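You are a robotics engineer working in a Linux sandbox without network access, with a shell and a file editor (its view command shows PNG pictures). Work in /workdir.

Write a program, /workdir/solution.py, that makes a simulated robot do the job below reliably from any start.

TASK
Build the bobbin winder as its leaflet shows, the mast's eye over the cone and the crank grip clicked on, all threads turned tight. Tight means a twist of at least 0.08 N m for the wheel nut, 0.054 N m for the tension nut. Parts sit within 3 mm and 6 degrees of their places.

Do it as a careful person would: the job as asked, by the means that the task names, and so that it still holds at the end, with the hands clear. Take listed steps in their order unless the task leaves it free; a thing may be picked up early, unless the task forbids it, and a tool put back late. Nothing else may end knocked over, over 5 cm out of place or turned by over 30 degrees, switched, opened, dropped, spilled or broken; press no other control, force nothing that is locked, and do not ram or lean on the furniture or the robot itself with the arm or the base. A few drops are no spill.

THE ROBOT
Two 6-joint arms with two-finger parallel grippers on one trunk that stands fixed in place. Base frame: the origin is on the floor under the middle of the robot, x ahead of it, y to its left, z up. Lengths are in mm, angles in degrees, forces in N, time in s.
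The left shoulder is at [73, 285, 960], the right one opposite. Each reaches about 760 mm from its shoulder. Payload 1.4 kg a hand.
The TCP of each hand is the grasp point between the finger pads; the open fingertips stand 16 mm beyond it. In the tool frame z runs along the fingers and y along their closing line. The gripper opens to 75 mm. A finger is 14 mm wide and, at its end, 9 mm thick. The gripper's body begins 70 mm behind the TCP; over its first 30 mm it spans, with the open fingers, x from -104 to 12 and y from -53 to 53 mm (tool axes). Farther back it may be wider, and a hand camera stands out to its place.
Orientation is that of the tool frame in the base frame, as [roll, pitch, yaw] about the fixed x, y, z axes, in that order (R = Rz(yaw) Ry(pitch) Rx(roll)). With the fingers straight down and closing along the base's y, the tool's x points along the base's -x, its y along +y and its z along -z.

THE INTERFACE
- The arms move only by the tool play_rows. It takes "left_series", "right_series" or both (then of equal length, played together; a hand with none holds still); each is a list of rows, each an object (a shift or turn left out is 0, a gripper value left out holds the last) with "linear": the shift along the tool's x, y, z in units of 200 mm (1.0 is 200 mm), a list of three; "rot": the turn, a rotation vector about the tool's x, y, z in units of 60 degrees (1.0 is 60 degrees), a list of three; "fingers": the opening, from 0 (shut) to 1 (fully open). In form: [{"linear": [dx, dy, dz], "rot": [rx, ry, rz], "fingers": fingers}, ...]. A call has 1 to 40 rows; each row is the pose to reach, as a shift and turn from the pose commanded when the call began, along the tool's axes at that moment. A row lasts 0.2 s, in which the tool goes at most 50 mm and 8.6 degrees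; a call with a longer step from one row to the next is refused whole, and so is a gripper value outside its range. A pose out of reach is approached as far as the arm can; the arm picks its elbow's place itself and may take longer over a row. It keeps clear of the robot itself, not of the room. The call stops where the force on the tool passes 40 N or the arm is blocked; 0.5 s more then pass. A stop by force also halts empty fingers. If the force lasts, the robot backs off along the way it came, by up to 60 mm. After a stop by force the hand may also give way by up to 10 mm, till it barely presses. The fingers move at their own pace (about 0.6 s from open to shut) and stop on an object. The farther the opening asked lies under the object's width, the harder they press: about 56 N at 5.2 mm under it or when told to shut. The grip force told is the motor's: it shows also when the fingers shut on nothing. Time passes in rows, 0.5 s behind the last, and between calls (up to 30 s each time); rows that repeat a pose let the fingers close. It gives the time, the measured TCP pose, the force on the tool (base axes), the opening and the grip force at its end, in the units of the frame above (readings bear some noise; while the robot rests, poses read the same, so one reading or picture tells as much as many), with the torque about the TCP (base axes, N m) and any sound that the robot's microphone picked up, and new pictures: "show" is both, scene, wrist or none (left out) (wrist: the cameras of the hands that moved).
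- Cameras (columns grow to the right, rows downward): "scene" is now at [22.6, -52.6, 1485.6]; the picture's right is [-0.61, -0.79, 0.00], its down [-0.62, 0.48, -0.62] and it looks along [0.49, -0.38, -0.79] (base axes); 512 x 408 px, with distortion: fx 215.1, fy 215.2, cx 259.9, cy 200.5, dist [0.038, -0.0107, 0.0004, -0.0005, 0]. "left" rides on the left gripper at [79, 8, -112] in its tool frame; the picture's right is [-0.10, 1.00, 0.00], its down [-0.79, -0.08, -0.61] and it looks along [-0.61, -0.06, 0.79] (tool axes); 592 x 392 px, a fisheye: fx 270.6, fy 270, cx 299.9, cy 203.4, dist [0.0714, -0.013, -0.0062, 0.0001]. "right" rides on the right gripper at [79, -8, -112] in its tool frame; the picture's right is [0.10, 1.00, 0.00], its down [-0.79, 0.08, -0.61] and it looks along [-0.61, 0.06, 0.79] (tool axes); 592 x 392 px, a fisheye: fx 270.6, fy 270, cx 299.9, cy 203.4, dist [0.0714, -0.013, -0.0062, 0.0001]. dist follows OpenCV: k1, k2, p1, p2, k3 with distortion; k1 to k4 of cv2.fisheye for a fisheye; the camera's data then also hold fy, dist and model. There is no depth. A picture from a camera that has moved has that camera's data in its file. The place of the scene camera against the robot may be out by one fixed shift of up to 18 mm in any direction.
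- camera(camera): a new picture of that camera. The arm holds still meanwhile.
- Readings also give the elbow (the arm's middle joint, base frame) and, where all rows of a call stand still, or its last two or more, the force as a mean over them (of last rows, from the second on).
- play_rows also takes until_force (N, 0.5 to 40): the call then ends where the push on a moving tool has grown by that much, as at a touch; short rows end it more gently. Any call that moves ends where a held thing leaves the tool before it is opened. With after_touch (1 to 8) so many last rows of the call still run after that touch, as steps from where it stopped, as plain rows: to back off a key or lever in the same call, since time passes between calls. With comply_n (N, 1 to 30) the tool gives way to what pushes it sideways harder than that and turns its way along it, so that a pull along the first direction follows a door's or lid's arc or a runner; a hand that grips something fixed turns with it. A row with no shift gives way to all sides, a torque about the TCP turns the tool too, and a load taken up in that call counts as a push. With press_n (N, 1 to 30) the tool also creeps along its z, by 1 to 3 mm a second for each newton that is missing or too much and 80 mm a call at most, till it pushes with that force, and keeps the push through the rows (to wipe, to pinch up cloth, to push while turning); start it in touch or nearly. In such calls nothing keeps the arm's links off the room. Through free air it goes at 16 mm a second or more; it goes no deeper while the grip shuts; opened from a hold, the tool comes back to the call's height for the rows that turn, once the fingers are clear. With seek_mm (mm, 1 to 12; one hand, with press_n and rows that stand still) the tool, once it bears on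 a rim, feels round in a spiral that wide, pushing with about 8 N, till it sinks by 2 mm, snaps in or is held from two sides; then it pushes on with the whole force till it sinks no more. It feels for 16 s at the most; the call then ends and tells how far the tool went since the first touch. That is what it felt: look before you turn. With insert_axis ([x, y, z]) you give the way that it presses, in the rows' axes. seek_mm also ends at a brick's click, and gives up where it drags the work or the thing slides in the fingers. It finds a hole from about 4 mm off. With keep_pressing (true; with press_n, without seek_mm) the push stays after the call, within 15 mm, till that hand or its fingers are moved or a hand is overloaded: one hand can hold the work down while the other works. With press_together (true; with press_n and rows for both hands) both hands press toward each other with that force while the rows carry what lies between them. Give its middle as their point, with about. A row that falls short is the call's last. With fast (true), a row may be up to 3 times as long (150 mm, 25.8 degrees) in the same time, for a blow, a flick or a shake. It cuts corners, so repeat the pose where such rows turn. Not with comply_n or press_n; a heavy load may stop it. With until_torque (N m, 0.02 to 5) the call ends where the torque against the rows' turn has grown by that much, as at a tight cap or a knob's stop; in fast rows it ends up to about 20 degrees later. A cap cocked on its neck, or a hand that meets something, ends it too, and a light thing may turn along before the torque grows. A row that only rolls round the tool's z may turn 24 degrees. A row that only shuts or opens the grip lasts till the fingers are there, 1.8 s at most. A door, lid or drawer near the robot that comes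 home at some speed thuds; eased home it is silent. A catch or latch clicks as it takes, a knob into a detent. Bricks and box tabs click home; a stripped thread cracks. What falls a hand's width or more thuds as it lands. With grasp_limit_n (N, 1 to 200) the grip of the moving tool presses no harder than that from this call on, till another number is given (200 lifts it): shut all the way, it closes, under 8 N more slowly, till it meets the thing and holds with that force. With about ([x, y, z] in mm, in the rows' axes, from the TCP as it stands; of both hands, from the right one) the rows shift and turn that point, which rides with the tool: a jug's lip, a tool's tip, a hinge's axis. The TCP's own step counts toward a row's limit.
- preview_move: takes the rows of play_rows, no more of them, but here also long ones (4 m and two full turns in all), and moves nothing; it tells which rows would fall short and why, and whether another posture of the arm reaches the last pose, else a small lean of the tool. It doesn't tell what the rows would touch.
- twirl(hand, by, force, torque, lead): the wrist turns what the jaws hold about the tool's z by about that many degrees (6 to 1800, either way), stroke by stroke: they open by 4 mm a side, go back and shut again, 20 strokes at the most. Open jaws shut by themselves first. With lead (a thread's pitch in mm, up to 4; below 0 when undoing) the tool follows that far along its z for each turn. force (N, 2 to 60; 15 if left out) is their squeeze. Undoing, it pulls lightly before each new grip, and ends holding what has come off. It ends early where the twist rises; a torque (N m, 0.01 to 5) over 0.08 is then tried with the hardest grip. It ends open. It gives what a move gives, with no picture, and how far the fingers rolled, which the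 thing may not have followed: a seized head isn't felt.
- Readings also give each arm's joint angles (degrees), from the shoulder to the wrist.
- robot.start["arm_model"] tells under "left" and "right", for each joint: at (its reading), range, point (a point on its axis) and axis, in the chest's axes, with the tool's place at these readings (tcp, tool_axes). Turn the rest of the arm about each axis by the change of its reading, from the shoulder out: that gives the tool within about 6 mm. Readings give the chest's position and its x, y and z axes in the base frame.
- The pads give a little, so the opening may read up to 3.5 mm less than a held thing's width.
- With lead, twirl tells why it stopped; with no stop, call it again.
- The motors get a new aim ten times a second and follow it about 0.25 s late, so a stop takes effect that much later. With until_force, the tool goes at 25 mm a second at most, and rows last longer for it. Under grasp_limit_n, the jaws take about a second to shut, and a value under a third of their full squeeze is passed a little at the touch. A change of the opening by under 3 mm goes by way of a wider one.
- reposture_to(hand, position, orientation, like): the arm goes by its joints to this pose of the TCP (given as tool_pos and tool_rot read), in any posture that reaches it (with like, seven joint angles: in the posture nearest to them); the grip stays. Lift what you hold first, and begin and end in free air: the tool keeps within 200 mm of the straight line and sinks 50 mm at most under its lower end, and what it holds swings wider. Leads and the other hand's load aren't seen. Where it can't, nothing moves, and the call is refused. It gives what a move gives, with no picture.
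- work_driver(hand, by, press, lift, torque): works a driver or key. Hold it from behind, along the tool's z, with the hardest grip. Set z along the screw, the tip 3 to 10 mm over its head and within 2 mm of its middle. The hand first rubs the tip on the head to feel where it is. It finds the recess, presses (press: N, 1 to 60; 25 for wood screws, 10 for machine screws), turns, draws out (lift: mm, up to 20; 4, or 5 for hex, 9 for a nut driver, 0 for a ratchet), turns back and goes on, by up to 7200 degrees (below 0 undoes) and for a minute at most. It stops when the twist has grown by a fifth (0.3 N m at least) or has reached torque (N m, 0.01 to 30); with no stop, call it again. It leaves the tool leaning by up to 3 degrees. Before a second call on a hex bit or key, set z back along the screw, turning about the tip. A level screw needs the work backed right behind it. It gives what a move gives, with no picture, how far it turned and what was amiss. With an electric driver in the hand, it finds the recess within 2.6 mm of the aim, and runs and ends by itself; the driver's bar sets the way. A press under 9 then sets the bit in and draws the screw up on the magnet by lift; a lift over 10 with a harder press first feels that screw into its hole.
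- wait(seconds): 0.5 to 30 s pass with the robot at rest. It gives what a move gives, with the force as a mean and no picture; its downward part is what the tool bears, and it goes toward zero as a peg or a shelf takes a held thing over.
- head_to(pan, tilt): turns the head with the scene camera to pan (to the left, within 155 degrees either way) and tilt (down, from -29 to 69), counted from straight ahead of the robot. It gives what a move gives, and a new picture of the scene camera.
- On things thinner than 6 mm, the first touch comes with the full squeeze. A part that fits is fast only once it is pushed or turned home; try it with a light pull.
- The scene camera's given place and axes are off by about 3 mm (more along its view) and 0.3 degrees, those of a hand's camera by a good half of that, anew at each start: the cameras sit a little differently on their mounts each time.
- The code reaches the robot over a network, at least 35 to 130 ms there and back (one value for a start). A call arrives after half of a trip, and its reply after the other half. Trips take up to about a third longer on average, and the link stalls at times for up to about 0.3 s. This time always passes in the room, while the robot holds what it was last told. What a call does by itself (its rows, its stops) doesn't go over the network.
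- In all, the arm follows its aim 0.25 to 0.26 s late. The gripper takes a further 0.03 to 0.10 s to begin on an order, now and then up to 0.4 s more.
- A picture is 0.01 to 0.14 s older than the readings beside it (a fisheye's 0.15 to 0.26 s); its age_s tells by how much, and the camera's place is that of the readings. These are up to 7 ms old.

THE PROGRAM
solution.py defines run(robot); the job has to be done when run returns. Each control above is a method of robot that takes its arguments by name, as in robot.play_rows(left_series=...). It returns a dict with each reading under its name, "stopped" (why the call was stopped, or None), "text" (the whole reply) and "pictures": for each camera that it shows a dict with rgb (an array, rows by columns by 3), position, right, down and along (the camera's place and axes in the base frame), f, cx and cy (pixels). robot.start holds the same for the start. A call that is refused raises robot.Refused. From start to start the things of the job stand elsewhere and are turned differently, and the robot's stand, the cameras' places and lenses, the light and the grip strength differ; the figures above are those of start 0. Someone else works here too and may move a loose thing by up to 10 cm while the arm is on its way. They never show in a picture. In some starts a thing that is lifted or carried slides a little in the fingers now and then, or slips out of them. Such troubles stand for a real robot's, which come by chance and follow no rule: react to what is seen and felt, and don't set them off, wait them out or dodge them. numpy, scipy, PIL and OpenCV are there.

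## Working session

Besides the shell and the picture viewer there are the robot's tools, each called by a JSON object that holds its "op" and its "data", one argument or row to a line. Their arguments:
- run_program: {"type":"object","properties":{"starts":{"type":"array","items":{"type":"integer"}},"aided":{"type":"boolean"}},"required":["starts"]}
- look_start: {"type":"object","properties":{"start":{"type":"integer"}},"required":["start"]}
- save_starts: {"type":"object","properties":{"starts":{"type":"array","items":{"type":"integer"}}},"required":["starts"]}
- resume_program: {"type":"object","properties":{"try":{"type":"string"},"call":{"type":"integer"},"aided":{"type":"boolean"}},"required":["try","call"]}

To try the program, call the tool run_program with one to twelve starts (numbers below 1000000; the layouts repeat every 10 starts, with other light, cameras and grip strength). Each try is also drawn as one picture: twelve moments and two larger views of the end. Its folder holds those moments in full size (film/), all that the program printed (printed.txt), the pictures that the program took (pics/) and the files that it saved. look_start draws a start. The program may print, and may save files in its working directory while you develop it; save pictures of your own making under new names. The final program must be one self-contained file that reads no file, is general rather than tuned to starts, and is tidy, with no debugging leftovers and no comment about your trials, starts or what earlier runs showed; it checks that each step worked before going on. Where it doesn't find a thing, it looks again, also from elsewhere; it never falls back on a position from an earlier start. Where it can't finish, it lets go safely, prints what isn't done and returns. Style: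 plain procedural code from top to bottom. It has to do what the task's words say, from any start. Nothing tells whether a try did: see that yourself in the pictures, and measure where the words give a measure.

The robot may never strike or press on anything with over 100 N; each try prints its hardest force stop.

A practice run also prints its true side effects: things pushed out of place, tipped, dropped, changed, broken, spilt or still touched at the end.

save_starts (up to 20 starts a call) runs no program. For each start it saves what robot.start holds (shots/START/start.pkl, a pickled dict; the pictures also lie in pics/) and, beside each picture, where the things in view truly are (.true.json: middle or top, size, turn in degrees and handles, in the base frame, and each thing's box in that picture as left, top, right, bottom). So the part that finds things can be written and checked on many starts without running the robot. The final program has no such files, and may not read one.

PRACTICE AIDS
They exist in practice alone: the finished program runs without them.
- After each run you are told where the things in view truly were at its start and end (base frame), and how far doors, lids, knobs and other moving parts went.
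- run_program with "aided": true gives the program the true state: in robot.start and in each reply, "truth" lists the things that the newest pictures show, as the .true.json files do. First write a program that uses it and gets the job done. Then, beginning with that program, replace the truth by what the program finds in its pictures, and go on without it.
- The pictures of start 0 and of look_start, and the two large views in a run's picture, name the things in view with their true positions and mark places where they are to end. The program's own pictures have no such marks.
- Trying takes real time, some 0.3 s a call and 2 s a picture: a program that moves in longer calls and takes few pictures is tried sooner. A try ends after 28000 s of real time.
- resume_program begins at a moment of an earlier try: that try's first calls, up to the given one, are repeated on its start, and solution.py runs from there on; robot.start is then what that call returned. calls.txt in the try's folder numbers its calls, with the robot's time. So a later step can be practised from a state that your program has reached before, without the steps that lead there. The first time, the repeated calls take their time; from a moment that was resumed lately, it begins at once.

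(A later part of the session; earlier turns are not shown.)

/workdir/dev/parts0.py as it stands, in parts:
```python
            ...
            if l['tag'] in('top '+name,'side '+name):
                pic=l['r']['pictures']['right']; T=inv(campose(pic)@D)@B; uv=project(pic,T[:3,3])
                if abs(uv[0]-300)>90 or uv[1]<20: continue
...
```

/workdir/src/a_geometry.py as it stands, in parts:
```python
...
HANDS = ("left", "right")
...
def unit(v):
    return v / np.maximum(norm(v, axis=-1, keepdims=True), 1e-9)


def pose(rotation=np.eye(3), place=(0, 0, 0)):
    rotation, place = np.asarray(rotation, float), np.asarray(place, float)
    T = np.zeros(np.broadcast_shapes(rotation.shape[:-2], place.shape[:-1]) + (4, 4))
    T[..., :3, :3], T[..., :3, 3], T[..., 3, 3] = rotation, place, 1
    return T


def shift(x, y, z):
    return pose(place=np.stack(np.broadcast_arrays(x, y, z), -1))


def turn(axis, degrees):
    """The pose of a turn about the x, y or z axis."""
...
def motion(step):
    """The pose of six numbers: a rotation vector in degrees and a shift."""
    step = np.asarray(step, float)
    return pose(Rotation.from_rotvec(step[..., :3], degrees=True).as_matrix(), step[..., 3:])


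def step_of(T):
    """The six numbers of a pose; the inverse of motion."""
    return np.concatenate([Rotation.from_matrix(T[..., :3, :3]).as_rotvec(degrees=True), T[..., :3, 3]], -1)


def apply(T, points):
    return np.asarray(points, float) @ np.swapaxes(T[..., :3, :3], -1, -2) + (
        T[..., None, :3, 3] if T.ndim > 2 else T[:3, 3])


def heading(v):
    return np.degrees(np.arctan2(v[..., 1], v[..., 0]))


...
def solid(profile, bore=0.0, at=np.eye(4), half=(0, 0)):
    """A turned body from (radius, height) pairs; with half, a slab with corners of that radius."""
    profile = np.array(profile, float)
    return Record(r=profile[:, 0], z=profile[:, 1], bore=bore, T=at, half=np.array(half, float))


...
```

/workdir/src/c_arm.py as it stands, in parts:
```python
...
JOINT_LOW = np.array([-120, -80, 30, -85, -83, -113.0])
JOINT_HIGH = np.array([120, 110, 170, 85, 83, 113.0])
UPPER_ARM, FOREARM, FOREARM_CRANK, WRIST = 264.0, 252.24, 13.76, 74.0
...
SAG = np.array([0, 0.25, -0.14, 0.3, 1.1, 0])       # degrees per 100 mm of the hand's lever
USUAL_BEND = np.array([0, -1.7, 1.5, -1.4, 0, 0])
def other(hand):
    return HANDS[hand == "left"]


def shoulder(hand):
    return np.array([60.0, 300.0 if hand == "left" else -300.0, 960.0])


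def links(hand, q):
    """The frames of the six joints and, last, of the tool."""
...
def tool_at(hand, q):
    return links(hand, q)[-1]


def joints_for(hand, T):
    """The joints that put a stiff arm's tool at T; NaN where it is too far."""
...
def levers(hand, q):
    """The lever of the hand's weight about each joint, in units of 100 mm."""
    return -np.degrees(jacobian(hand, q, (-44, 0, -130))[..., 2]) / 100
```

```bash
cd /workdir; cat > dev/lag.py <<'E'
import sys; sys.path.insert(0,'dev'); import pickle
exec(open('src/a_geometry.py').read()); exec(open('src/c_arm.py').read())
np.set_printoptions(precision=2,suppress=True,linewidth=200)
def P(p,r): return pose(Rotation.from_euler('xyz',r,degrees=True).as_matrix(),p)
for run in ['006_start20','006_start21','006_start22','006_start24','006_start27','006_start28','006_start29']:
  L=pickle.load(open(f'runs/{run}/log.pkl','rb'))
  for h in HANDS:
    for mode in (0,1):
        D=[];prev=None;E=np.eye(4)
        for l in L:
            if l['h']!=h: continue
            r=l['r']; M=P(r[h+'_tool_pos'],r[h+'_tool_rot']); C=pose(l['cmd'][1],l['cmd'][0])
            if l['tag']=='sync' and mode: E=M@inv(C)
            q=joints_for(h,M); a=joints_for(h,E@C)
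            if prev is not None and l['tag']!='sync': D.append((a-q,q-prev))
            prev=q
        if len(D)<15: continue
        lag,dq=[np.array([d[i] for d in D]) for i in range(2)]; out=[]
        for j in range(6):
            m=abs(dq[:,j])>1; A=np.c_[np.sign(dq[m,j]),np.ones(m.sum())]; x=np.linalg.lstsq(A,lag[m,j],rcond=None)[0]; out.append(np.r_[x,np.std(A@x-lag[m,j])])
        if np.array(out)[:,2].max()<3: print(run,h,mode,len(D),*np.array(out).T)
print(L[0]['r']['text'])
E
python dev/lag.py
```

```text
006_start20 right 0 18 [0.1  0.19 0.1  0.14 0.29 0.23] [-0.06  0.13 -0.25  0.21  0.03  0.03] [0.15 0.18 0.22 0.22 0.13 0.16]
006_start20 right 1 18 [0.09 0.18 0.12 0.15 0.3  0.23] [ 0.04  0.16 -0.12  0.11 -0.15  0.3 ] [0.16 0.19 0.25 0.27 0.15 0.19]
006_start21 left 0 19 [0.15 0.24 0.31 0.27 0.34 0.29] [-0.46 -0.66 -0.23  0.45 -0.4   0.4 ] [0.08 0.2  0.32 0.29 0.21 0.21]
006_start21 left 1 19 [0.06 0.23 0.49 0.42 0.31 0.26] [ 0.25  0.76 -0.9   0.19  0.19  0.06] [0.14 0.2  0.18 0.21 0.17 0.16]
006_start22 left 0 19 [0.17 0.28 0.22 0.09 0.3  0.29] [ 0.    0.22 -0.33  0.21  0.06  0.01] [0.15 0.29 0.37 0.29 0.13 0.09]
006_start22 left 1 19 [0.15 0.26 0.21 0.1  0.27 0.28] [ 0.41  0.81 -0.36  0.04  0.3  -0.38] [0.2  0.28 0.36 0.3  0.16 0.13]
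006_start22 right 0 18 [0.13 0.5  0.38 0.26 0.36 0.3 ] [ 0.01  0.01 -0.08  0.02  0.06 -0.04] [0.13 0.63 1.08 0.6  0.22 0.21]
006_start22 right 1 18 [0.12 0.5  0.26 0.18 0.36 0.3 ] [-0.13 -0.11  0.5  -0.3   0.05  0.11] [0.12 0.56 1.02 0.56 0.22 0.21]
006_start24 left 0 19 [0.17 0.19 0.06 0.14 0.26 0.31] [-0.46 -0.41 -0.    0.32 -0.32  0.42] [0.12 0.35 0.57 0.39 0.15 0.19]
006_start24 left 1 19 [0.15 0.19 0.14 0.17 0.24 0.3 ] [-0.01  0.12 -0.11  0.14  0.08  0.04] [0.1  0.34 0.43 0.28 0.15 0.15]
006_start27 right 0 18 [0.12 0.23 0.19 0.31 0.26 0.26] [ 0.04  0.04 -0.21  0.14 -0.01 -0.05] [0.17 0.38 0.53 0.25 0.13 0.12]
006_start27 right 1 18 [0.11 0.27 0.25 0.3  0.26 0.26] [ 0.12  0.26 -0.39  0.23  0.1   0.16] [0.16 0.34 0.49 0.25 0.12 0.13]
006_start28 left 0 19 [0.15 0.37 0.23 0.22 0.24 0.29] [ 0.07  0.03 -0.18  0.11 -0.08 -0.03] [0.12 0.22 0.33 0.25 0.13 0.14]
006_start28 left 1 19 [0.15 0.34 0.15 0.24 0.22 0.28] [ 0.46  0.42  0.24 -0.51  0.55 -0.63] [0.12 0.25 0.49 0.34 0.15 0.28]
006_start28 right 0 18 [0.1  0.43 0.18 0.08 0.17 0.29] [-0.   -0.02 -0.09  0.01 -0.02  0.02] [0.09 0.25 0.49 0.29 0.15 0.14]
006_start28 right 1 18 [0.08 0.38 0.02 0.02 0.13 0.3 ] [-0.04  0.23  0.66 -0.51 -0.15  0.38] [0.11 0.3  0.57 0.33 0.2  0.15]
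006_start29 left 0 19 [0.13 0.29 0.19 0.33 0.29 0.25] [-0.03  0.14 -0.34  0.31  0.01  0.  ] [0.11 0.33 0.47 0.27 0.16 0.17]
006_start29 left 1 19 [0.11 0.29 0.18 0.37 0.26 0.25] [ 0.37  0.77 -0.24 -0.    0.45 -0.46] [0.1  0.34 0.54 0.32 0.14 0.19]
006_start29 right 0 18 [ 0.1   0.15 -0.16 -0.03  0.28  0.27] [ 0.03  0.18  0.16 -0.25  0.02  0.04] [0.13 0.36 1.19 0.78 0.18 0.12]
006_start29 right 1 18 [ 0.07  0.17 -0.25 -0.1   0.28  0.27] [-0.62  0.61  0.81 -1.02 -0.54  0.63] [0.11 0.4  1.69 0.99 0.18 0.17]
clock: 1.5
left_tool_pos: [183.7, 448.4, 989.5]
left_tool_rot: [179.4, 0.4, -129.9]
left_wrist_force: [-0.1, -0.7, 0.1]
left_moment: [-0.01, 0.04, 0.0]
left_grip_width: 75.1
left_finger_force: 0.0
left_joint angles: [-49.8, -8.0, 0.0, 109.8, 77.8, 90.6, 0.3]
left_elbow: [48.3, 287.0, 1222.5]
right_tool_pos: [319.3, -93.0, 962.1]
right_tool_rot: [179.8, -0.2, -179.8]
right_wrist_force: [1.1, 1.3, 0.4]
right_moment: [-0.03, 0.01, -0.01]
right_grip_width: 75.4
right_finger_force: 0.1
right_joint angles: [34.2, 21.1, 0.0, 83.6, 75.4, 89.7, 34.0]
right_elbow: [156.0, -236.9, 1207.7]
chest position: [0.0, -0.1, 960.0]
chest axes: [[1.0, 0.0001, 0.0], [-0.0001, 1.0, 0.0], [0.0, 0.0, 1.0]]
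head pan, tilt: [13.0, 57.2]
```

```bash
cd /workdir; cat > src/b_kit.py <<'E'

# ------------------------------------------------------------------ the kit

# Places on the winder's base, in its own frame.
PLATE = 18.0
AXLE, PIN, POST, HOLE, SOCKET = (51.6, -0.3), (107.8, 0.0), (-25.7, -24.0), (-96.0, -4.0), (-40.0, 34.0)
AXLE_TOP, PIN_TOP, POST_TOP, COLLAR_TOP, SOCKET_TOP = 54.5, 32.0, 63.0, 29.5, 27.3
CRANK = 30.0


def ring(radius, height, bore):
    return [solid([(radius, 0), (radius, height)], bore)]


SHAPES = {
    "base": [solid([(12, 0), (12, PLATE)], half=(118, 38)),
             solid([(4.25, PLATE - 0.02), (4.25, PLATE + 0.02)], 4.2, shift(*HOLE, 0)),
             solid([(8, PLATE), (8, COLLAR_TOP), (3, COLLAR_TOP), (3, POST_TOP - 1.3), (2, POST_TOP)], at=shift(*POST, 0)),
             solid([(3.8, PLATE), (3.8, AXLE_TOP - 2.5), (2.5, AXLE_TOP)], at=shift(*AXLE, 0)),
             solid([(2.8, PLATE), (2.8, PIN_TOP)], at=shift(*PIN, 0)),
             solid([(0.1, PLATE), (0.1, SOCKET_TOP)], at=shift(*SOCKET, 0), half=(8.4, 8.4))],
    "washer": ring(11, 5, 3.9),
    "wheel": [solid([(42, 0), (42, 10), (13, 10), (13, 26)], 3.9)],
    "wheel nut": ring(11, 11, 3.2),
    "crank grip": [solid([(6, 0), (6, 12), (8.4, 21.5), (8.4, 29.7), (5.1, 34)])],
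    "spindle": [solid([(12.5, 0), (12.5, 2), (9, 2), (9, 23), (2.9, 23), (2.9, 37)])],
    "tyre": ring(13.5, 9, 9.5),
    "bobbin": [solid([(10, 0), (10, 1.2), (4.6, 1.2), (4.6, 10.8), (10, 10.8), (10, 12)], 3.0)],
    "disc": [solid([(6, 0), (13, 2), (13, 3.3), (6, 5)], 2.9)],
    "spring": ring(5.3, 16, 4.2),
    "tension nut": ring(9, 10, 3.0),
    "rod": [solid([(3, 0), (3, 85)])],
    "seat": [solid([(23, 0), (23, 2.5), (11.3, 2.5), (9.5, 28)], 3.1)],
    "cone": [solid([(18.5, 0), (18.5, 5), (19.8, 5), (12.4, 89), (11.7, 89), (11.7, 95)], 7.5)],
    "mast": [box((-4, -4, 0), (4, 4, 40)), bar((0, 0, 40), (0, 0, 155), 2.5), bar((0, 0, 155), (-51, -34.6, 155), 2.5),
             solid([(7.5, 153), (7.5, 157)], 4.0, shift(-56, -38, 0))],
}


def placed(shape, T):
    return [Record(**{**vars(s), "T": T @ s.T}) for s in shape]

E
cat >> src/c_arm.py <<'E'

def bend(hand, q, play=0.0, fault=None):
    """How far the links truly lie from the joint readings."""
    fault = job.arms[hand].fault if fault is None else fault
    return USUAL_BEND + fault[..., :6] + SAG * levers(hand, q) + np.r_[play, 0, 0, 0, 0, 0]


def tool(hand):
    """Where the tool truly is."""
    arm = job.arms[hand]
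    return tool_at(hand, arm.q + bend(hand, arm.q, arm.play))


def readings_for(hand, T, play=0.0):
    """The joint readings at which the tool truly lies at T."""
    true = joints_for(hand, T)
    return true - bend(hand, true - bend(hand, true), play)


def room_in_joints(q):
    """Degrees to the nearest joint limit; negative where the pose is out of reach."""
    return np.nan_to_num(np.minimum(q - JOINT_LOW, JOINT_HIGH - q).min(-1), nan=-99)


def pointing(yaw, tilt):
    """The tool's orientation with the fingers down, tilted forward toward the direction yaw."""
    return turn("z", yaw) @ turn("y", 180 - np.asarray(tilt))


# ------------------------------------------------------------------ keeping clear

# Balls that fill the hand: x, y, z and radius in the tool frame; a finger's y counts from its pad.
FINGER_BALLS = np.array([(x, r, z, r) for z, r, xs in (
    (11.5, 4.5, (2.5, -2.5)), (3, 4.5, (2.5, -5, -12)), (-7, 4.5, (2.5, -6, -14, -20)), (-18, 5, (2, -8, -18, -26)),
    (-32, 8, (0, -12, -24, -34)), (-48, 12, (-3, -20, -38)), (-64, 13, (-4, -25, -45, -62))) for x in xs])
HAND_BALLS = np.array([(x, y, -86, 18) for x in (-89, -61, -33, -4) for y in (-38, -13, 13, 38)]
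                      + [(-44, 0, -122, 48), (-44, 0, -166, 45), (25, 0, -130, 12), (55, 0, -126, 14), (87, 0, -120, 26)])


def part_balls(shape):
    balls = []
    for s in shape:
        z = np.linspace(s.z[0], s.z[-1], int((s.z[-1] - s.z[0]) / 8) + 2)
        r = np.interp(z, s.z, s.r) + s.half.max()
        for height, radius in zip(z, r):
            angles = np.radians(np.arange(0, 360, 30 if radius > 15 else 90 if radius > 6 else 360))
            ball = min(radius, 6)
            rim = (radius - ball) * np.column_stack([np.cos(angles), np.sin(angles), 0 * angles]) + height * UP
            balls.append(np.column_stack([apply(s.T, rim), np.full(len(rim), ball)]))
    return np.vstack(balls)


def hand_balls(width, load=None):
    """The balls of a hand at this opening, with a load (shape, pose in the hand) if given."""
    finger = FINGER_BALLS + [0, width / 2, 0, 0]
    balls = [finger, finger * [1, -1, 1, 1], HAND_BALLS]
    return np.vstack(balls + ([part_balls(placed(*load))] if load else []))


def arm_balls(hand, q, in_hand):
    """Middles (pose, ball, 3) and radii of the balls that fill an arm at these true joints."""
    frames = links(hand, q)
    elbow, wrist = frames[2][..., None, :3, 3], frames[3][..., None, :3, 3]
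    forearm = elbow + np.linspace(0, 1, 6)[:, None] * (wrist - elbow)
    motor = apply(frames[3], [(50, 0, -WRIST)])
    return (np.concatenate([apply(frames[-1], in_hand[:, :3]), forearm, motor], -2),
            np.r_[in_hand[:, 3], np.full(6, 55), 48])


def load_of(hand):
    part = job.arms[hand].holds
    return (part.shape, part.in_hand) if part else None


def obstacles(hand=None, skip=()):
    """Rounded slabs (inverse pose, half sides, corner radius, half height, padding) that a hand has to avoid."""
    shapes = [(s, pad) for s, pad in job.room]
    for thing in job.things:
        if thing.T is not None and not any(thing is t for t in list(skip) + [arm.holds for arm in job.arms.values()]):
            shapes += [(s, 0.0) for s in placed(thing.shape, thing.T)]
    slabs = [(inv(s.T @ shift(0, 0, (s.z[i] + s.z[i + 1]) / 2)), s.half, max(s.r[i:i + 2]), (s.z[i + 1] - s.z[i]) / 2, pad)
             for s, pad in shapes for i in range(len(s.z) - 1) if s.z[i + 1] - s.z[i] > 0.5]
    if hand:
        arm = job.arms[other(hand)]
        middles, radii = arm_balls(other(hand), joints_for(other(hand), tool(other(hand))),
                                   hand_balls(arm.width, None if any(arm.holds is t for t in skip) else load_of(other(hand))))
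        slabs += [(shift(*-m), np.zeros(2), 0, 0, r + (12 if r > 15 else 3)) for m, r in zip(middles, radii)]
    return slabs


def clearance(middles, radii, slabs, enough=40.0):
    """The least gap between balls and slabs for each pose, up to enough."""
    flat, gaps = middles.reshape(-1, 3), np.full(middles.shape[:-1], enough).ravel()
    radii = np.broadcast_to(radii, middles.shape[:-1]).ravel()
    low, high = (flat - radii[:, None]).min(0) - enough, (flat + radii[:, None]).max(0) + enough
    for back, half, corner, tall, pad in slabs:
        centre = -back[:3, 3] @ back[:3, :3]
        extent = abs(back[:3, :3].T) @ np.r_[half + corner, tall] + pad
        if np.any(centre - extent > high) or np.any(centre + extent < low):
            continue
        near = np.flatnonzero(abs(flat[:, 2] - centre[2]) < extent[2] + radii + enough)
        local = abs(apply(back, flat[near]))
        side = local[:, :2] - half
        out = np.hypot(*np.maximum(side, 0).T) + np.minimum(side.max(1), 0) - corner
        over = local[:, 2] - tall
        gap = np.hypot(np.maximum(out, 0), np.maximum(over, 0)) + np.minimum(np.maximum(out, over), 0)
        gaps[near] = np.minimum(gaps[near], gap - pad - radii[near])
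    return gaps.reshape(middles.shape[:-1]).min(-1)


def gaps_at(hand, tools, width, slabs, load=None):
    """The clearance of the arm at each of these tool poses; -99 where it can't reach."""
    q = joints_for(hand, tools)
    reached = room_in_joints(q) > 0
    gaps = np.full(reached.shape, -99.0)
    if reached.any():
        gaps[reached] = clearance(*arm_balls(hand, q[reached], hand_balls(width, load)), slabs)
    return gaps


def find_path(hand, goal, width):
    """True joints from here to goal, through as few free points as it takes, or None."""
    start, slabs = joints_for(hand, tool(hand)), obstacles(hand)
    balls = hand_balls(max(width, job.arms[hand].width), load_of(hand))
    ends, radii = arm_balls(hand, np.array([start, goal]), balls)
    end_gaps = clearance(ends, radii, slabs)

    def free(a, b):
        middles, _ = arm_balls(hand, np.linspace(a, b, int(abs(b - a).max() / 1.5) + 2), balls)
        away = norm(middles[:, None, 0] - ends[:, 0], axis=-1)
        return np.all(clearance(middles, radii, slabs) > np.minimum((end_gaps + 0.12 * away).min(1) - 2, 22))

    if free(start, goal):
        return [start, goal]
    rng = np.random.default_rng(0)
    for count in (1, 2):
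        share = np.sort(rng.uniform(0, 1, (150, count, 1)), 1)
        scatter = rng.uniform(0.3, 1.6, (150, 1, 1)) * rng.normal([0, -12, 3, 0, 0, 0], [7, 10, 12, 14, 7, 12], (150, count, 6))
        ways = np.clip(start + share * (goal - start) + scatter, JOINT_LOW, JOINT_HIGH)
        ways = ways[clearance(*arm_balls(hand, ways, balls), slabs).min(1) > 22]
        paths = sorted(([start, *way, goal] for way in ways), key=lambda p: norm(np.diff(p, axis=0), axis=1).sum())
        for path in paths[:50]:
            if all(free(a, b) for a, b in zip(path, path[1:])):
                return path
    return None


# ------------------------------------------------------------------ moving

FRICTION = np.array([0.12, 0.25, 0.22, 0.22, 0.27, 0.26])      # degrees by which a joint trails its aim
BACKLASH = 0.11


class Trouble(Exception):
    """A step did not go as planned."""


def note_readings(reply):
    for hand, arm in job.arms.items():
        T = pose(Rotation.from_euler("xyz", reply[hand + "_tool_rot"], degrees=True).as_matrix(), reply[hand + "_tool_pos"])
        q = joints_for(hand, T)
        if arm.q is not None:
            arm.play = np.clip(arm.play - (q - arm.q)[0], -BACKLASH, BACKLASH)
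        arm.q, arm.width, arm.force = q, reply[hand + "_grip_width"], np.array(reply[hand + "_wrist_force"])
        if arm.aim is None or reply.get("stopped"):
            arm.aim = T
    return reply


def call(control, **arguments):
    return note_readings(getattr(job.robot, control)(**arguments))


def play(hand, aims, width=None, **options):
    """Plays one row for each set of joint aims; steps that are too long for a row are split."""
    arm, poses = job.arms[hand], []
    for T in tool_at(hand, np.array(aims)):
        last = poses[-1] if poses else arm.aim
        step = step_of(inv(last) @ T)
        count = int(max(norm(step[:3]) / 8, norm(step[3:]) / 46)) + 1
        poses += [last @ motion(step * (i + 1) / count) for i in range(count)]
    for first in range(0, len(poses), 40):
        steps = step_of(inv(arm.aim) @ np.array(poses[first:first + 40]))
        rows = [{"linear": (s[3:] / 200).tolist(), "rot": (s[:3] / 60).tolist()} for s in steps]
        if width is not None:
            for row in rows:
                row["fingers"] = float(np.clip(width / 75, 0, 1))
        arm.aim = poses[first:first + 40][-1]
        reply = call("play_rows", **{hand + "_series": rows}, **options)
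        if reply["stopped"]:
            break
    return reply


def follow(hand, readings, width=None, free=True, **options):
    """Leads the joints through these readings, ahead of their friction. In free air the miss is learnt."""
    arm = job.arms[hand]
    readings = np.array(readings)
    way = np.clip((readings - np.vstack([[arm.q] * 3, readings])[:len(readings)]) / 0.06, -1, 1)
    aims = readings + arm.droop + FRICTION * way
    reply = play(hand, [*aims, aims[-1], aims[-1]], width, **options)
    if free:
        if reply["stopped"]:
            raise Trouble(f"the {hand} arm was stopped: {reply['stopped']}")
        arm.droop = np.clip(arm.droop + readings[-1] - arm.q, -1.2, 1.2)
    return reply


def line_to(hand, T, step):
    """Joint readings along the straight way to T, about step mm apart."""
    here = tool(hand)
    turning, moving = step_of(inv(here) @ T)[:3], T[:3, 3] - here[:3, 3]
    count = int(max(norm(moving) / step, norm(turning) / (0.25 * step + 1))) + 1
    share = np.arange(1, count + 1)[:, None] / count
    tools = pose(place=share * moving) @ here @ motion(share * np.r_[turning, 0, 0, 0])
    arm = job.arms[hand]
    sideways = (joints_for(hand, T) - joints_for(hand, here))[0]
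    readings = readings_for(hand, tools, -BACKLASH * np.sign(sideways) if abs(sideways) > 0.04 else arm.play)
    if not np.all(room_in_joints(readings) > -5):
        raise Trouble(f"the {hand} arm can't reach that far")
    return readings


def slide(hand, T, step=12.0, width=None, **options):
    return follow(hand, line_to(hand, T, step), width, **options)


def settle(hand, T, within=0.5, tries=3):
    """Corrects the tool's place by the readings."""
    for _ in range(tries):
        miss = tool(hand)[:3, 3] - T[:3, 3]
        if norm(miss * [1, 1, 0.5]) < within:
            return
        slide(hand, T)


def travel(hand, T, width=None):
    """Takes the tool to T on a free way."""
    goal = joints_for(hand, T)
    path = find_path(hand, goal, width or 0) if room_in_joints(goal) > -3 else None
    if path is None:
        raise Trouble(f"no free way for the {hand} arm")
    rows = []
    for a, b in zip(path, path[1:]):
        tools = tool_at(hand, np.linspace(a, b, 9))
        steps = step_of(inv(tools[:-1]) @ tools[1:])
        count = int(max(norm(steps[:, :3], axis=1).sum() / 5.5, norm(steps[:, 3:], axis=1).sum() / 26)) + 2
        share = np.arange(1, count + 1) / count
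        rows.append(a + (share - 0.09 * np.sin(2 * np.pi * share))[:, None] * (b - a))
    true = np.vstack(rows)
    follow(hand, true - bend(hand, true - bend(hand, true)), width)


def grip(hand, width, force=200.0):
    """Sets the opening; the arm holds still."""
    rows = [{"fingers": float(np.clip(width / 75, 0, 1))}] * 2
    return call("play_rows", **{hand + "_series": rows}, grasp_limit_n=float(force))


def parking(hand):
    return shift(*shoulder(hand) + [130, 0, 50]) @ pointing(0, 0)


def park(hand):
    if norm(tool(hand)[:3, 3] - parking(hand)[:3, 3]) > 25:
        travel(hand, parking(hand))

E
cat > src/d_see.py <<'E'

# ------------------------------------------------------------------ pictures

# Ridges of the +y finger that show in its hand's camera, from the pad outward.
FINGER_BACK = np.array([(5.9, 2.7, 14.7), (7.75, 6.4, -14.3), (8.4, 14.5, -35.3)])
FINGER_FRONT = np.array([(-6.4, 0, 14.7), (-17.1, 0, 2.7), (-34.6, 0, -24.3)])


def camera_pose(picture):
    left, _, right = np.linalg.svd(np.column_stack([picture["right"], picture["down"], picture["along"]]))
    return pose(left @ right, picture["position"])


def project(view, points):
    """Pixels of points that are given in the camera's frame."""
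    lens, k = view.lens, view.lens["dist"]
    x, y, z = np.moveaxis(points, -1, 0)
    r = np.hypot(x, y) + 1e-9
    if lens["model"] == "fisheye":
        angle = np.minimum(np.arctan2(r, z), 1.5)
        scale = angle * np.polyval([*k[::-1], 1], angle ** 2) / r
        x, y = x * scale, y * scale
    else:
        x, y = x / np.maximum(z, r / 1.8), y / np.maximum(z, r / 1.8)
        q = x * x + y * y
        scale = np.polyval([k[4], k[1], k[0], 1], q)
        x, y = x * scale + 2 * k[2] * x * y + k[3] * (q + 2 * x * x), y * scale + k[2] * (q + 2 * y * y) + 2 * k[3] * x * y
    return np.stack([x * lens["f"] + lens["cx"], y * lens["fy"] + lens["cy"]], -1)


def pixels(view, points):
    return project(view, apply(inv(view.T), points))


def rays(view, uv):
    """Directions in the base frame of these pixels."""
    lens = view.lens
    matrix = np.array([[lens["f"], 0, lens["cx"]], [0, lens["fy"], lens["cy"]], [0, 0, 1]])
    undistort = cv2.fisheye.undistortPoints if lens["model"] == "fisheye" else cv2.undistortPoints
    xy = undistort(np.array(uv, float).reshape(-1, 1, 2), matrix, np.array(lens["dist"], float))[:, 0]
    return unit(np.column_stack([xy, np.ones(len(xy))])) @ view.T[:3, :3].T


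def at_height(view, uv, z):
    along = rays(view, uv)
    return view.T[:3, 3] + along * ((z - view.T[2, 3]) / np.minimum(along[:, 2:], -0.02))


def sample(image, uv, smooth=cv2.INTER_LINEAR):
    """The image's values at these pixels; zero outside it."""
    flat = np.reshape(uv, (-1, 2)).astype(np.float32)
    padded = np.resize(flat, (len(flat) // 1024 + 1, 1024, 2))
    values = cv2.remap(image, padded, None, smooth).reshape(-1, *image.shape[2:])
    return values[:len(flat)].reshape(np.shape(uv)[:-1] + image.shape[2:])


def shown(view, uv):
    return sample(view.open, uv, cv2.INTER_NEAREST) > 0


def mount(hand, fault=None):
    """The camera's pose in the tool frame."""
    arm = job.arms[hand]
    return arm.mount @ motion((arm.fault if fault is None else fault)[..., 6:])


def eye_of(view, fault=None):
    return tool_at(view.hand, view.q + bend(view.hand, view.q, view.play, fault)) @ mount(view.hand, fault)


def view_of(picture, hand=None):
    """A picture with its camera's pose and a mask of the pixels that the hand leaves open."""
    lens = {key: picture[key] for key in ("f", "fy", "cx", "cy", "dist", "model")}
    view = Record(rgb=picture["rgb"], lens=lens, hand=hand, T=camera_pose(picture))
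    view.open = np.zeros(view.rgb.shape[:2], np.uint8)
    view.open[3:-3, 3:-3] = 1
    if hand:
        arm = job.arms[hand]
        view.q, view.play, view.width = arm.q, arm.play, arm.width
        view.T = eye_of(view)
        rows, columns = np.indices(view.open.shape)
        view.open[np.hypot(columns - lens["cx"], rows - lens["cy"]) > 300] = 0
        hidden = np.zeros_like(view.open)
        hidden[272:, 125:475] = 1
        outline = np.vstack([[(6, 0, 15)], FINGER_BACK, [(8, 23, -48), (8, 26, -66), (-20, 20, -75), (-60, 0, -62)], FINGER_FRONT[::-1]])
        for side in (1, -1):
            finger = (outline + [0, arm.width / 2, 0]) * [1, side, 1]
            cv2.fillPoly(hidden, [project(view, apply(inv(mount(hand)), finger)).round().astype(np.int32)], 1)
        view.open[cv2.dilate(hidden, np.ones((5, 5), np.uint8)) > 0] = 0
    return view


def look(hand):
    return view_of(call("camera", camera=hand)["pictures"][hand], hand)


# ------------------------------------------------------------------ outlines

def circuit(s, gap):
    """Centres and outward directions of points round a solid."""
    a, b = s.half
    count = max(4, int(np.pi / 2 * s.r.max() / gap)) if s.r.max() > 1 else 1
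    corners = np.array([(a, b), (-a, b), (-a, -b), (a, -b), (a, b)])
    centres, angles = [], []
    for k in range(4):
        straight = int(np.ceil(norm(corners[k + 1] - corners[k]) / gap))
        share = np.r_[np.zeros(count), (np.arange(straight) + 0.5) / max(straight, 1)]
        centres.append(corners[k] + share[:, None] * (corners[k + 1] - corners[k]))
        angles.append((k + np.r_[(np.arange(count) + 0.5) / count, np.ones(straight)]) * np.pi / 2)
    centres, angles = np.vstack(centres), np.concatenate(angles)
    return np.column_stack([centres, 0 * angles]), np.column_stack([np.cos(angles), np.sin(angles), 0 * angles])


def solid_edges(s, eye, gap):
    """Rows of place, tangent, outward direction and weight (1 for the outline, 0.5 for a ridge)."""
    eye = apply(inv(s.T), eye)
    centres, out = circuit(s, gap)
    r, z = np.r_[s.bore, s.r, s.bore, s.bore], np.r_[s.z[0], s.z, s.z[-1], s.z[0]]
    dr, dz = np.diff(r), np.diff(z)
    length = np.hypot(dr, dz) + 1e-9
    nr, nz = dz / length, -dr / length
    facing = nr[:, None] * (np.sum((eye - centres) * out, 1) - r[:-1, None]) + nz[:, None] * (eye[2] - z[:-1, None])
    rows = []
    for i in range(1, len(r) - (1 if s.bore else 2)):
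        below, above = facing[i - 1] > 0, facing[i] > 0
        if dr[i - 1] * dz[i] - dz[i - 1] * dr[i] > 0:
            sharp = nr[i - 1] * nr[i] + nz[i - 1] * nz[i] < 0.75
            rows.append(np.column_stack([centres + r[i] * out + z[i] * UP, np.cross(UP, out),
                                         unit((nr[i - 1] + nr[i]) * out + (nz[i - 1] + nz[i]) * UP),
                                         np.where(below != above, 1, 0.5)])[(below != above) | (below & sharp)])
    for i in np.flatnonzero(dz[:len(r) - 3] > 1.5):
        following = np.roll(facing[i], -1)
        for k in np.flatnonzero((facing[i] > 0) != (following > 0)):
            share, j = facing[i, k] / (facing[i, k] - following[k]), (k + 1) % len(out)
            side, centre = unit(out[k] + share * (out[j] - out[k])), centres[k if abs(out[k, :2]).min() > 1e-6 else j]
            count = int(length[i] / gap) + 1
            along = (np.arange(count)[:, None] + 0.5) / count
            rest = np.r_[unit(dr[i] * side + dz[i] * UP), nr[i] * side + nz[i] * UP, 1]
            rows.append(np.column_stack([centre + (r[i] + along * dr[i]) * side + (z[i] + along * dz[i]) * UP, np.tile(rest, (count, 1))]))
    E = np.vstack(rows)
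    return np.column_stack([apply(s.T, E[:, :3]), E[:, 3:6] @ s.T[:3, :3].T, E[:, 6:9] @ s.T[:3, :3].T, E[:, 9]])


def hides(s, points, eye, grow=0.0):
    """Which points the solid hides from the eye."""
    back = inv(s.T)
    points = apply(back, points)
    way = apply(back, eye) - points
    way[abs(way) < 1e-6] = 1e-6
    wide = s.half + s.r.max() + grow
    a, b = (np.r_[-wide, s.z[0] - grow] - points) / way, (np.r_[wide, s.z[-1] + grow] - points) / way
    enter, leave = np.maximum(np.minimum(a, b).max(1), 0), np.minimum(np.maximum(a, b).min(1), 1)
    hit = leave > enter
    if hit.any():
        share = enter[hit, None] + (leave - enter)[hit, None] * (np.arange(24) + 0.5) / 24
        inside = points[hit, None] + share[..., None] * way[hit, None]
        radius = norm(np.maximum(abs(inside[..., :2]) - s.half, 0), axis=-1)
        hit[hit] = ((radius < np.interp(inside[..., 2], s.z, s.r) + grow) & (radius >= s.bore - grow)).any(1)
    return hit


def outline(view, shape, T, cover=()):
    """The edges of a shape at T that neither it nor the solids in cover hide, in the shape's frame."""
    eye = apply(inv(T), view.T[:3, 3])
    gap = np.clip(norm(eye) / 130, 1, 3)
    E = np.vstack([solid_edges(s, eye, gap * (2.5 if s.half.max() > 20 else 1)) for s in shape])
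    for s in shape:
        E = E[~hides(s, E[:, :3] + 0.3 * E[:, 6:9] + 0.3 * unit(eye - E[:, :3]), eye)]
    for s in cover:
        E = E[~hides(s, apply(T, E[:, :3] + 2.5 * unit(eye - E[:, :3])), view.T[:3, 3], 0.8)]
    return E


def in_picture(view, E, T):
    """Pixels and outward normals of edge points."""
    seen = inv(view.T) @ T
    uv, ahead, outside = project(view, apply(seen, E[:, :3] + 0.1 * np.array([0 * E[:, :3], E[:, 3:6], E[:, 6:9]])))
    normal = unit(ahead - uv)[:, ::-1] * [1, -1]
    return uv, normal * np.where(np.sum(normal * (outside - uv), 1) < 0, -1, 1)[:, None]


def nearest_edges(image, uv, normal, reach):
    """Distance along each normal to the likeliest edge in the picture, and that edge's contrast."""
    offsets = np.arange(-reach - 1, reach + 1.01, 0.5)
    colours = sample(image, uv[:, None] + offsets[:, None] * normal[:, None], cv2.INTER_CUBIC)
    slope = norm(colours[:, 2:] - colours[:, :-2], axis=2)
    contrast = (slope / (colours[:, 1:-1].mean(2) + 25))[:, 1:-1]
    contrast = contrast * ((slope[:, 1:-1] >= slope[:, :-2]) & (slope[:, 1:-1] > slope[:, 2:]))
    best = np.argmax(np.clip(contrast, 0, 0.15) ** 0.5 * np.exp(-0.5 * (offsets[2:-2] / (0.6 * reach)) ** 2), 1)
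    i = np.arange(len(uv))
    a, b, c = slope[i, best], slope[i, best + 1], slope[i, best + 2]
    return offsets[best + 2] + 0.25 * np.clip((a - c) / np.minimum(a - 2 * b + c, -1e-6), -1, 1), contrast[i, best]


def fit_edges(view, edges_at, T, spread, reaches, expected=None):
    """Fits edges to the picture from the pose T on. spread is the doubt about the expected pose.

    Gives the pose, what the picture tells about it (info), the share of edges that were met
    (score) and their number.
    """
    image, expected, grown = view.rgb.astype(np.float32), T if expected is None else expected, 0.0
    prior = np.zeros((7, 7))
    prior[:6, :6], prior[6, 6] = inv(spread) if np.ndim(spread) == 2 else np.diag(1 / np.square(spread)), 1 / 0.2 ** 2
    for reach in reaches:
        E, uv, normal = edges_at(T)
        if len(E) < 8:
            return Record(T=expected, info=np.zeros((6, 6)), score=0.0, count=0, view=view)
        offset, contrast = nearest_edges(image, uv, normal, reach)
        offset = offset - grown
        met = np.clip(contrast / 0.06, 0, 1) ** 2 / (1 + (offset / (0.3 * reach + 0.2)) ** 2) ** 2
        moved = project(view, apply(inv(view.T) @ T, E[:, :3] + 0.05 * np.eye(3)[:, None]))
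        slopes = np.sum((moved - uv) * normal, -1).T / 0.05
        J = np.column_stack([np.radians(np.cross(E[:, :3], slopes)), slopes, np.ones(len(E))])
        weight = met * E[:, 9] / (0.45 * reach) ** 2
        info = J.T @ (J * weight[:, None])
        step = np.linalg.solve(info + prior, J.T @ (weight * offset) - prior @ np.r_[step_of(inv(expected) @ T), grown])
        T, grown = T @ motion(step[:6]), grown + step[6]
    info = info[:6, :6] - np.outer(info[6, :6], info[6, :6]) / (info[6, 6] + prior[6, 6])
    return Record(T=T, info=info, score=np.average(met, weights=E[:, 9]), count=len(E), view=view)


def visible_edges(view, shape, T, cover):
    E = outline(view, shape, T, cover)
    uv, normal = in_picture(view, E, T)
    keep = shown(view, uv)
    return E[keep], uv[keep], normal[keep]


def slopes_of(view):
    logs = cv2.GaussianBlur(np.log(view.rgb.astype(np.float32) + 20), (0, 0), 0.9)
    return cv2.Sobel(logs, -1, 1, 0) / 8, cv2.Sobel(logs, -1, 0, 1) / 8


def edge_strength(slopes, uv, normal):
    across = sample(slopes[0], uv) * normal[..., :1] + sample(slopes[1], uv) * normal[..., 1:]
    return np.minimum(norm(across, axis=-1), 0.1)


def fit(view, shape, T, spread, search=0.0, cover=()):
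    """Fits a shape that is expected at T; first it is looked for within search mm in the level plane."""
    start, distance = T, norm(T[:3, 3] - view.T[:3, 3])
    E, uv, normal = visible_edges(view, shape, T, cover)
    if search and len(E) > 8:
        grid = np.arange(0, search + 0.1, distance / 200)
        grid = np.r_[-grid[:0:-1], grid]
        shifts = np.stack(np.meshgrid(grid, grid, [0]), -1).reshape(-1, 3)
        some = slice(None, None, len(E) // 90 + 1)
        places = pixels(view, apply(T, E[some, :3]) + shifts[:, None])
        scores = (edge_strength(slopes_of(view), places, normal[some]) * shown(view, places)) @ E[some, 9]
        start = shift(*shifts[np.argmax(scores * (1 - 0.2 * (norm(shifts, axis=1) / search) ** 2))]) @ T
    return fit_edges(view, lambda at: visible_edges(view, shape, at, cover), start, spread, (4, 3, 3, 2, 2), T)


def fit_fingers(view):
    rows = []
    for ridge, out in ((FINGER_BACK, (0, 1, 0)), (FINGER_FRONT, (-1, -1, 0))):
        for a, b in zip(ridge, ridge[1:]):
            points = a + np.linspace(0.08, 0.92, 12)[:, None] * (b - a) + [0, view.width / 2, 0]
            rows.append(np.column_stack([points, np.tile(np.r_[unit(b - a), out, 1], (12, 1))]))
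    E = np.vstack(rows)
    E = np.vstack([E, E * [1, -1, 1, 1, -1, 1, 1, -1, 1, 1]])
    return fit_edges(view, lambda at: (E, *in_picture(view, E, at)), view.T @ inv(mount(view.hand)),
                     (0.3, 0.3, 0.3, 2, 2, 2), (8, 6, 4, 3, 2, 2))


# ------------------------------------------------------------------ calibration

FAULT_SPREAD = np.array([0.9, 0.9, 0.9, 1.5, 1.8, 2.2, 0.25, 0.25, 0.25, 1.6, 1.6, 2.2])


def remember(found, site=None):
    """Keeps a fit for the calibration: of a thing that stands at this site, or of the hand's own fingers."""
    view = found.view
    doubt = np.array([0.15, 0.15, 0.15, 0.6, 0.6, 0.6] if site else [0.1, 0.1, 0.1, 0.5, 0.5, 0.5])
    weight = found.info - found.info @ np.linalg.solve(found.info + np.diag(doubt ** -2), found.info)
    job.sightings.append(Record(hand=view.hand, q=view.q, play=view.play, seen=inv(view.T) @ found.T,
                                weight=weight, site=site, slopes=None))


def sighting_miss(s, fault):
    if s.site is None:
        return step_of(mount(s.hand, fault) @ s.seen)
    return step_of(inv(s.site.T) @ eye_of(s, fault) @ s.seen)


def calibrate():
    """Adjusts both arms' joint and camera faults, and the sites, to all sightings."""
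    sites = list({id(s.site): s.site for s in job.sightings if s.site}.values())
    column = {id(site): 24 + 3 * i for i, site in enumerate(sites)}
    prior = np.r_[np.tile(FAULT_SPREAD, 2), np.full(3 * len(sites), 30.0)] ** -2
    for _ in range(3):
        info = np.diag(prior)
        pull = -prior * np.r_[job.arms["left"].fault, job.arms["right"].fault, np.zeros(3 * len(sites))]
        for s in job.sightings:
            fault = job.arms[s.hand].fault
            miss = sighting_miss(s, fault)
            if s.slopes is None:
                s.slopes = (sighting_miss(s, fault + 0.01 * np.eye(12)) - miss).T / 0.01
            J, used = s.slopes, 12 * HANDS.index(s.hand) + np.arange(12)
            if s.site:
                J, used = np.column_stack([J, -np.eye(6)[:, 2:5]]), np.r_[used, column[id(s.site)] + np.arange(3)]
            weight = s.weight / (1 + miss @ s.weight @ miss / 20)
            info[np.ix_(used, used)] += J.T @ weight @ J
            pull[used] -= J.T @ weight @ miss
        step = np.linalg.solve(info, pull)
        for i, hand in enumerate(HANDS):
            job.arms[hand].fault = job.arms[hand].fault + step[12 * i:12 * i + 12]
        for site in sites:
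            site.T = site.T @ motion(np.r_[0, 0, step[column[id(site)]:][:3], 0])

E
ls runs/007_start3 runs/007_start3/pics | head -30; head -12 runs/007_start3/calls.txt | cut -c1-200
```

```text
runs/007_start3:
calls.txt
film
film.png
log.pkl
pics
printed.txt
solution.py

runs/007_start3/pics:
000_left.json
000_left.png
000_right.json
000_right.png
000_scene.json
000_scene.png
005_left.json
005_left.png
007_left.json
007_left.png
008_left.json
008_left.png
009_left.json
009_left.png
010_left.json
010_left.png
015_right.json
015_right.png
017_right.json
017_right.png
1 0.8 s reposture_to
2 1.5 s reposture_to
3 3.7 s play_rows
4 5.0 s play_rows
5 6.3 s play_rows
6 7.9 s play_rows
7 9.4 s play_rows
8 11.0 s play_rows
9 12.5 s play_rows
10 16.3 s play_rows
11 18.4 s play_rows
12 18.5 s camera
```

```bash
cd /workdir; cat > src/e_room.py <<'E'

# ------------------------------------------------------------------ the room

LEAFLET_WIDTH, LEAFLET_LEAN = 416.0, 20.0
LEAFLET = [solid([(0.1, 0), (0.1, 312)], at=turn("y", LEAFLET_LEAN) @ shift(1.5, 0, 0), half=(1.5, LEAFLET_WIDTH / 2))]
PLATFORM = box((-250, -400, 800), (165, 400, 855))


def table_map(view, frame, xs, ys, z=TABLE):
    """The picture laid flat on a level grid in this frame, as log colours; NaN where it shows nothing."""
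    x, y = np.meshgrid(xs, ys, indexing="ij")
    points = apply(frame, np.stack([x, y, 0 * x], -1))
    points[..., 2] = z
    uv = pixels(view, points)
    return np.where(shown(view, uv)[..., None], np.log(sample(view.rgb, uv).astype(np.float32) + 10), np.nan)


def band(grey, rows, columns):
    """For each cell, the mean over a rectangle that is given relative to it."""
    mean = cv2.blur(grey, (columns[1] - columns[0], rows[1] - rows[0]))
    return np.roll(mean, (-(rows[0] + rows[1]) // 2, -(columns[0] + columns[1]) // 2), (0, 1))


def best_place(view, centre, yaws, reach, rate, z=TABLE):
    """The level pose round centre that rate likes best; rate gets a grey map with cells of 4 mm."""
    grid, best = np.arange(-reach - 300, reach + 300, 4.0), (-np.inf, None)
    for yaw in yaws:
        frame = shift(centre[0], centre[1], TABLE) @ turn("z", yaw)
        grey = table_map(view, frame, grid, grid, z).mean(2)
        scores = rate(np.nan_to_num(grey, nan=np.nanmedian(grey)).astype(np.float32))[75:-75, 75:-75]
        i, j = np.unravel_index(np.argmax(scores), scores.shape)
        if scores[i, j] > best[0]:
            best = scores[i, j], frame @ shift(grid[i + 75], grid[j + 75], 0)
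    return best


def rate_base(grey):
    """A dark, even plate of 260 x 100 mm with something lighter on all sides."""
    inside = np.maximum.reduce([band(grey, (a, a + 15), (-10, 10)) for a in (-30, -15, 0, 15)])
    sides = [band(grey, (a, a + 28), c) for a in (-28, 0) for c in ((-19, -15), (15, 19))]
    sides += [band(grey, r, (-10, 10)) for r in ((-39, -35), (35, 39))]
    steps = np.minimum(np.array(sides) - inside, 0.5)
    return steps.mean(0) + steps.min(0)


def rate_leaflet(grey):
    """The light foot of the leaflet, with the darker table before it and beside it."""
    half = int(LEAFLET_WIDTH / 8)
    front = [band(grey, (1, 4), (c, c + 25)) - band(grey, (-4, -1), (c, c + 25)) for c in range(-50, 50, 25)]
    ends = [band(grey, (1, 9), (c - 3 * s - 2, c - 3 * s + 2)) - band(grey, (1, 9), (c + 4 * s - 2, c + 4 * s + 2))
            for c, s in ((half, 1), (-half, -1))]
    return np.minimum(front + ends, 0.7).mean(0)


def find_tape(view, base):
    """The bench's frame: on the yellow tape left of the base, x along the tape and away from the robot."""
    grid, best = np.arange(-450, 450, 3.0), (-np.inf, None)
    for yaw in np.arange(-80, 50, 1.0):
        frame = shift(*base[:3, 3]) @ turn("z", yaw)
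        r, g, b = np.moveaxis(table_map(view, frame, np.arange(-330, 60, 6.0), grid), 2, 0)
        yellow = np.nan_to_num(g - b - abs(r - g))
        ridge = np.clip(yellow - np.maximum(np.roll(yellow, 5, 1), np.roll(yellow, -5, 1)), -0.1, 0.35).mean(0)
        ridge = np.convolve(ridge, [0.25, 0.5, 0.25], "same") * (grid > 60) * (grid < 400)
        if ridge.max() > best[0]:
            best = ridge.max(), frame @ shift(0, grid[np.argmax(ridge)], 0)
    return best


def find_wall(views, bench):
    """How far right of the tape the table meets the side wall."""
    ys, steps = np.arange(-760, -440, 2.0), 0
    for view in views:
        grey = table_map(view, bench, np.arange(-380, 120, 5.0), ys).mean(2)
        steps = steps + np.clip(np.nan_to_num(np.roll(grey, 3, 1) - np.roll(grey, -3, 1)), -0.3, 0.3).sum(0)
    return -ys[4:-4][np.argmax(np.convolve(steps, np.ones(5), "same")[4:-4])]


def set_room(bench, leaflet, wall, doubt):
    """Notes the fixed obstacles, each with a padding for the doubt about its place."""
    job.bench, job.leaflet, job.wall = bench, leaflet, wall
    other_leaflet = [solid([(0.1, 0), (0.1, 312)], at=turn("y", LEAFLET_LEAN) @ shift(1.5, 380, 0), half=(1.5, 300))]
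    job.room = [(box((-400, -1200, 700), (1500, 1200, TABLE)), 0.0), (PLATFORM, 8.0),
                (placed([box((-1500, -wall - 200, -100), (900, -wall, 900))], bench)[0], doubt),
                (placed(LEAFLET, leaflet)[0], doubt), (placed(other_leaflet, bench)[0], 22.0)]

E
cat > dev/common.py <<'E'
import sys,glob,pickle,time,os
for f in sorted(glob.glob('/workdir/src/*.py')): exec(compile(open(f).read(),f,'exec'),globals())
np.set_printoptions(precision=2,suppress=True,linewidth=200)
def canvas(view,sc=2,g=.7):
    im=cv2.resize(view.rgb[...,::-1],None,fx=sc,fy=sc,interpolation=cv2.INTER_CUBIC); return (255*(im/255.)**g).astype(np.uint8)
def dots(im,uv,sc,col=(0,255,0),r=12):
    for p in np.reshape(uv,(-1,2)):
        if abs(p).max()<2000: cv2.circle(im,tuple(np.round(((p+.5)*sc-.5)*16).astype(int)),r,col,-1,cv2.LINE_AA,4)
def draw(im,view,shape,T,sc,col=(0,255,0),cover=(),r=12): dots(im,visible_edges(view,shape,T,cover)[1],sc,col,r)
def sheet(ims,cols,name='/workdir/out/a.png'):
    H=max(i.shape[0] for i in ims);W=max(i.shape[1] for i in ims)
    ims=[np.pad(i,((0,H-i.shape[0]),(0,W-i.shape[1]),(0,0))) for i in ims]
    while len(ims)%cols: ims.append(ims[0]*0)
    cv2.imwrite(name,np.vstack([np.hstack(ims[i:i+cols]) for i in range(0,len(ims),cols)]))
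def label(im,t,at=(3,14),col=(0,255,255)):
    im=np.ascontiguousarray(im); cv2.putText(im,str(t),tuple(map(int,at)),0,.45,col,1,cv2.LINE_AA); return im
E
cat > dev/room0.py <<'E'
exec(open('dev/common.py').read())
ims=[]
for s in range(20,30):
    L=pickle.load(open(f'runs/006_start{s}/log.pkl','rb')); t0=time.time()
    view=view_of([l for l in L if l['tag']=='scene'][0]['r']['pictures']['scene'])
    b=[t for l in L for t in l['r'].get('truth',[]) if t['name']=='winder base'][0]
    sc,B=best_place(view,(500,0),range(0,180,5),420,rate_base,TABLE+15)
    sc,B=best_place(view,B[:3,3],heading(B[:3,0])+np.arange(-4,5,2),16,rate_base,TABLE+15)
    st,bench=find_tape(view,B)
    sl,Lf=best_place(view,apply(bench,(100,-215,0)),heading(bench[:3,0])+np.arange(-7,8,1),100,rate_leaflet)
    rel=inv(bench)@Lf; bench=bench@shift(rel[0,3],0,0); wall=find_wall([view],bench)
    print(s,round(sc,2),B[:2,3]-b['centre'][:2],round((heading(B[:3,0])-b['yaw']+90)%180-90),'tape %.2f'%st,heading(bench[:3,0]).round(),'leaf %.2f'%sl,rel[:2,3],heading(rel[:3,0]).round(),'wall',wall,round(time.time()-t0,1))
    im=canvas(view,2); draw(im,view,SHAPES['base'],B,2); draw(im,view,LEAFLET,Lf,2,(0,0,255))
    xs=np.arange(-410,200,10.)
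    for y in(0,-wall): dots(im,pixels(view,apply(bench,np.c_[xs,0*xs+y,0*xs])),2,(255,0,255))
    dots(im,pixels(view,apply(bench,np.c_[0*xs-410,xs-180,0*xs])),2,(255,255,0))
    dots(im,pixels(view,np.c_[0*xs+165,xs*1.3+133,0*xs+855]),2,(255,255,0))
    ims.append(im[150:650,200:820])
sheet(ims,3)
E
python dev/room0.py
```

```text
20 0.59 [ 7.21 -0.92] 2 tape 0.27 0.0 leaf 0.49 [ 104.28 -222.86] 2.0 wall 598.0 3.3
21 0.62 [-3.46 -0.61] 3 tape 0.14 46.0 leaf 0.51 [  99.02 -270.99] -1.0 wall 600.0 2.6
22 0.57 [-267.16 -278.38] 1 tape 0.02 -47.0 leaf 0.46 [  96.52 -219.46] 7.0 wall 528.0 2.7
23 0.6 [-79.42 656.86] -11 tape 0.00 -73.0 leaf 0.24 [  69.33 -291.55] 1.0 wall 752.0 2.7
24 0.56 [ 1.74 14.79] -1 tape 0.20 45.0 leaf 0.52 [ 103.59 -299.3 ] -3.0 wall 600.0 2.8
25 0.6 [5.42 5.95] -2 tape 0.18 44.0 leaf 0.46 [ 132.9  -266.43] 1.0 wall 598.0 2.6
26 0.51 [3.09 1.23] -5 tape 0.21 44.0 leaf 0.47 [  88.91 -267.2 ] 1.0 wall 602.0 2.7
27 0.79 [-70. 526.] 20 tape 0.01 -77.0 leaf 0.24 [  49.89 -282.89] -5.0 wall 522.0 2.8
28 0.64 [5.01 1.97] 4 tape 0.16 45.0 leaf 0.52 [ 117.67 -262.41] 2.0 wall 602.0 2.8
29 0.6 [ 2.05 -1.12] 0 tape 0.27 44.0 leaf 0.56 [  76.91 -267.41] 1.0 wall 598.0 2.8
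```

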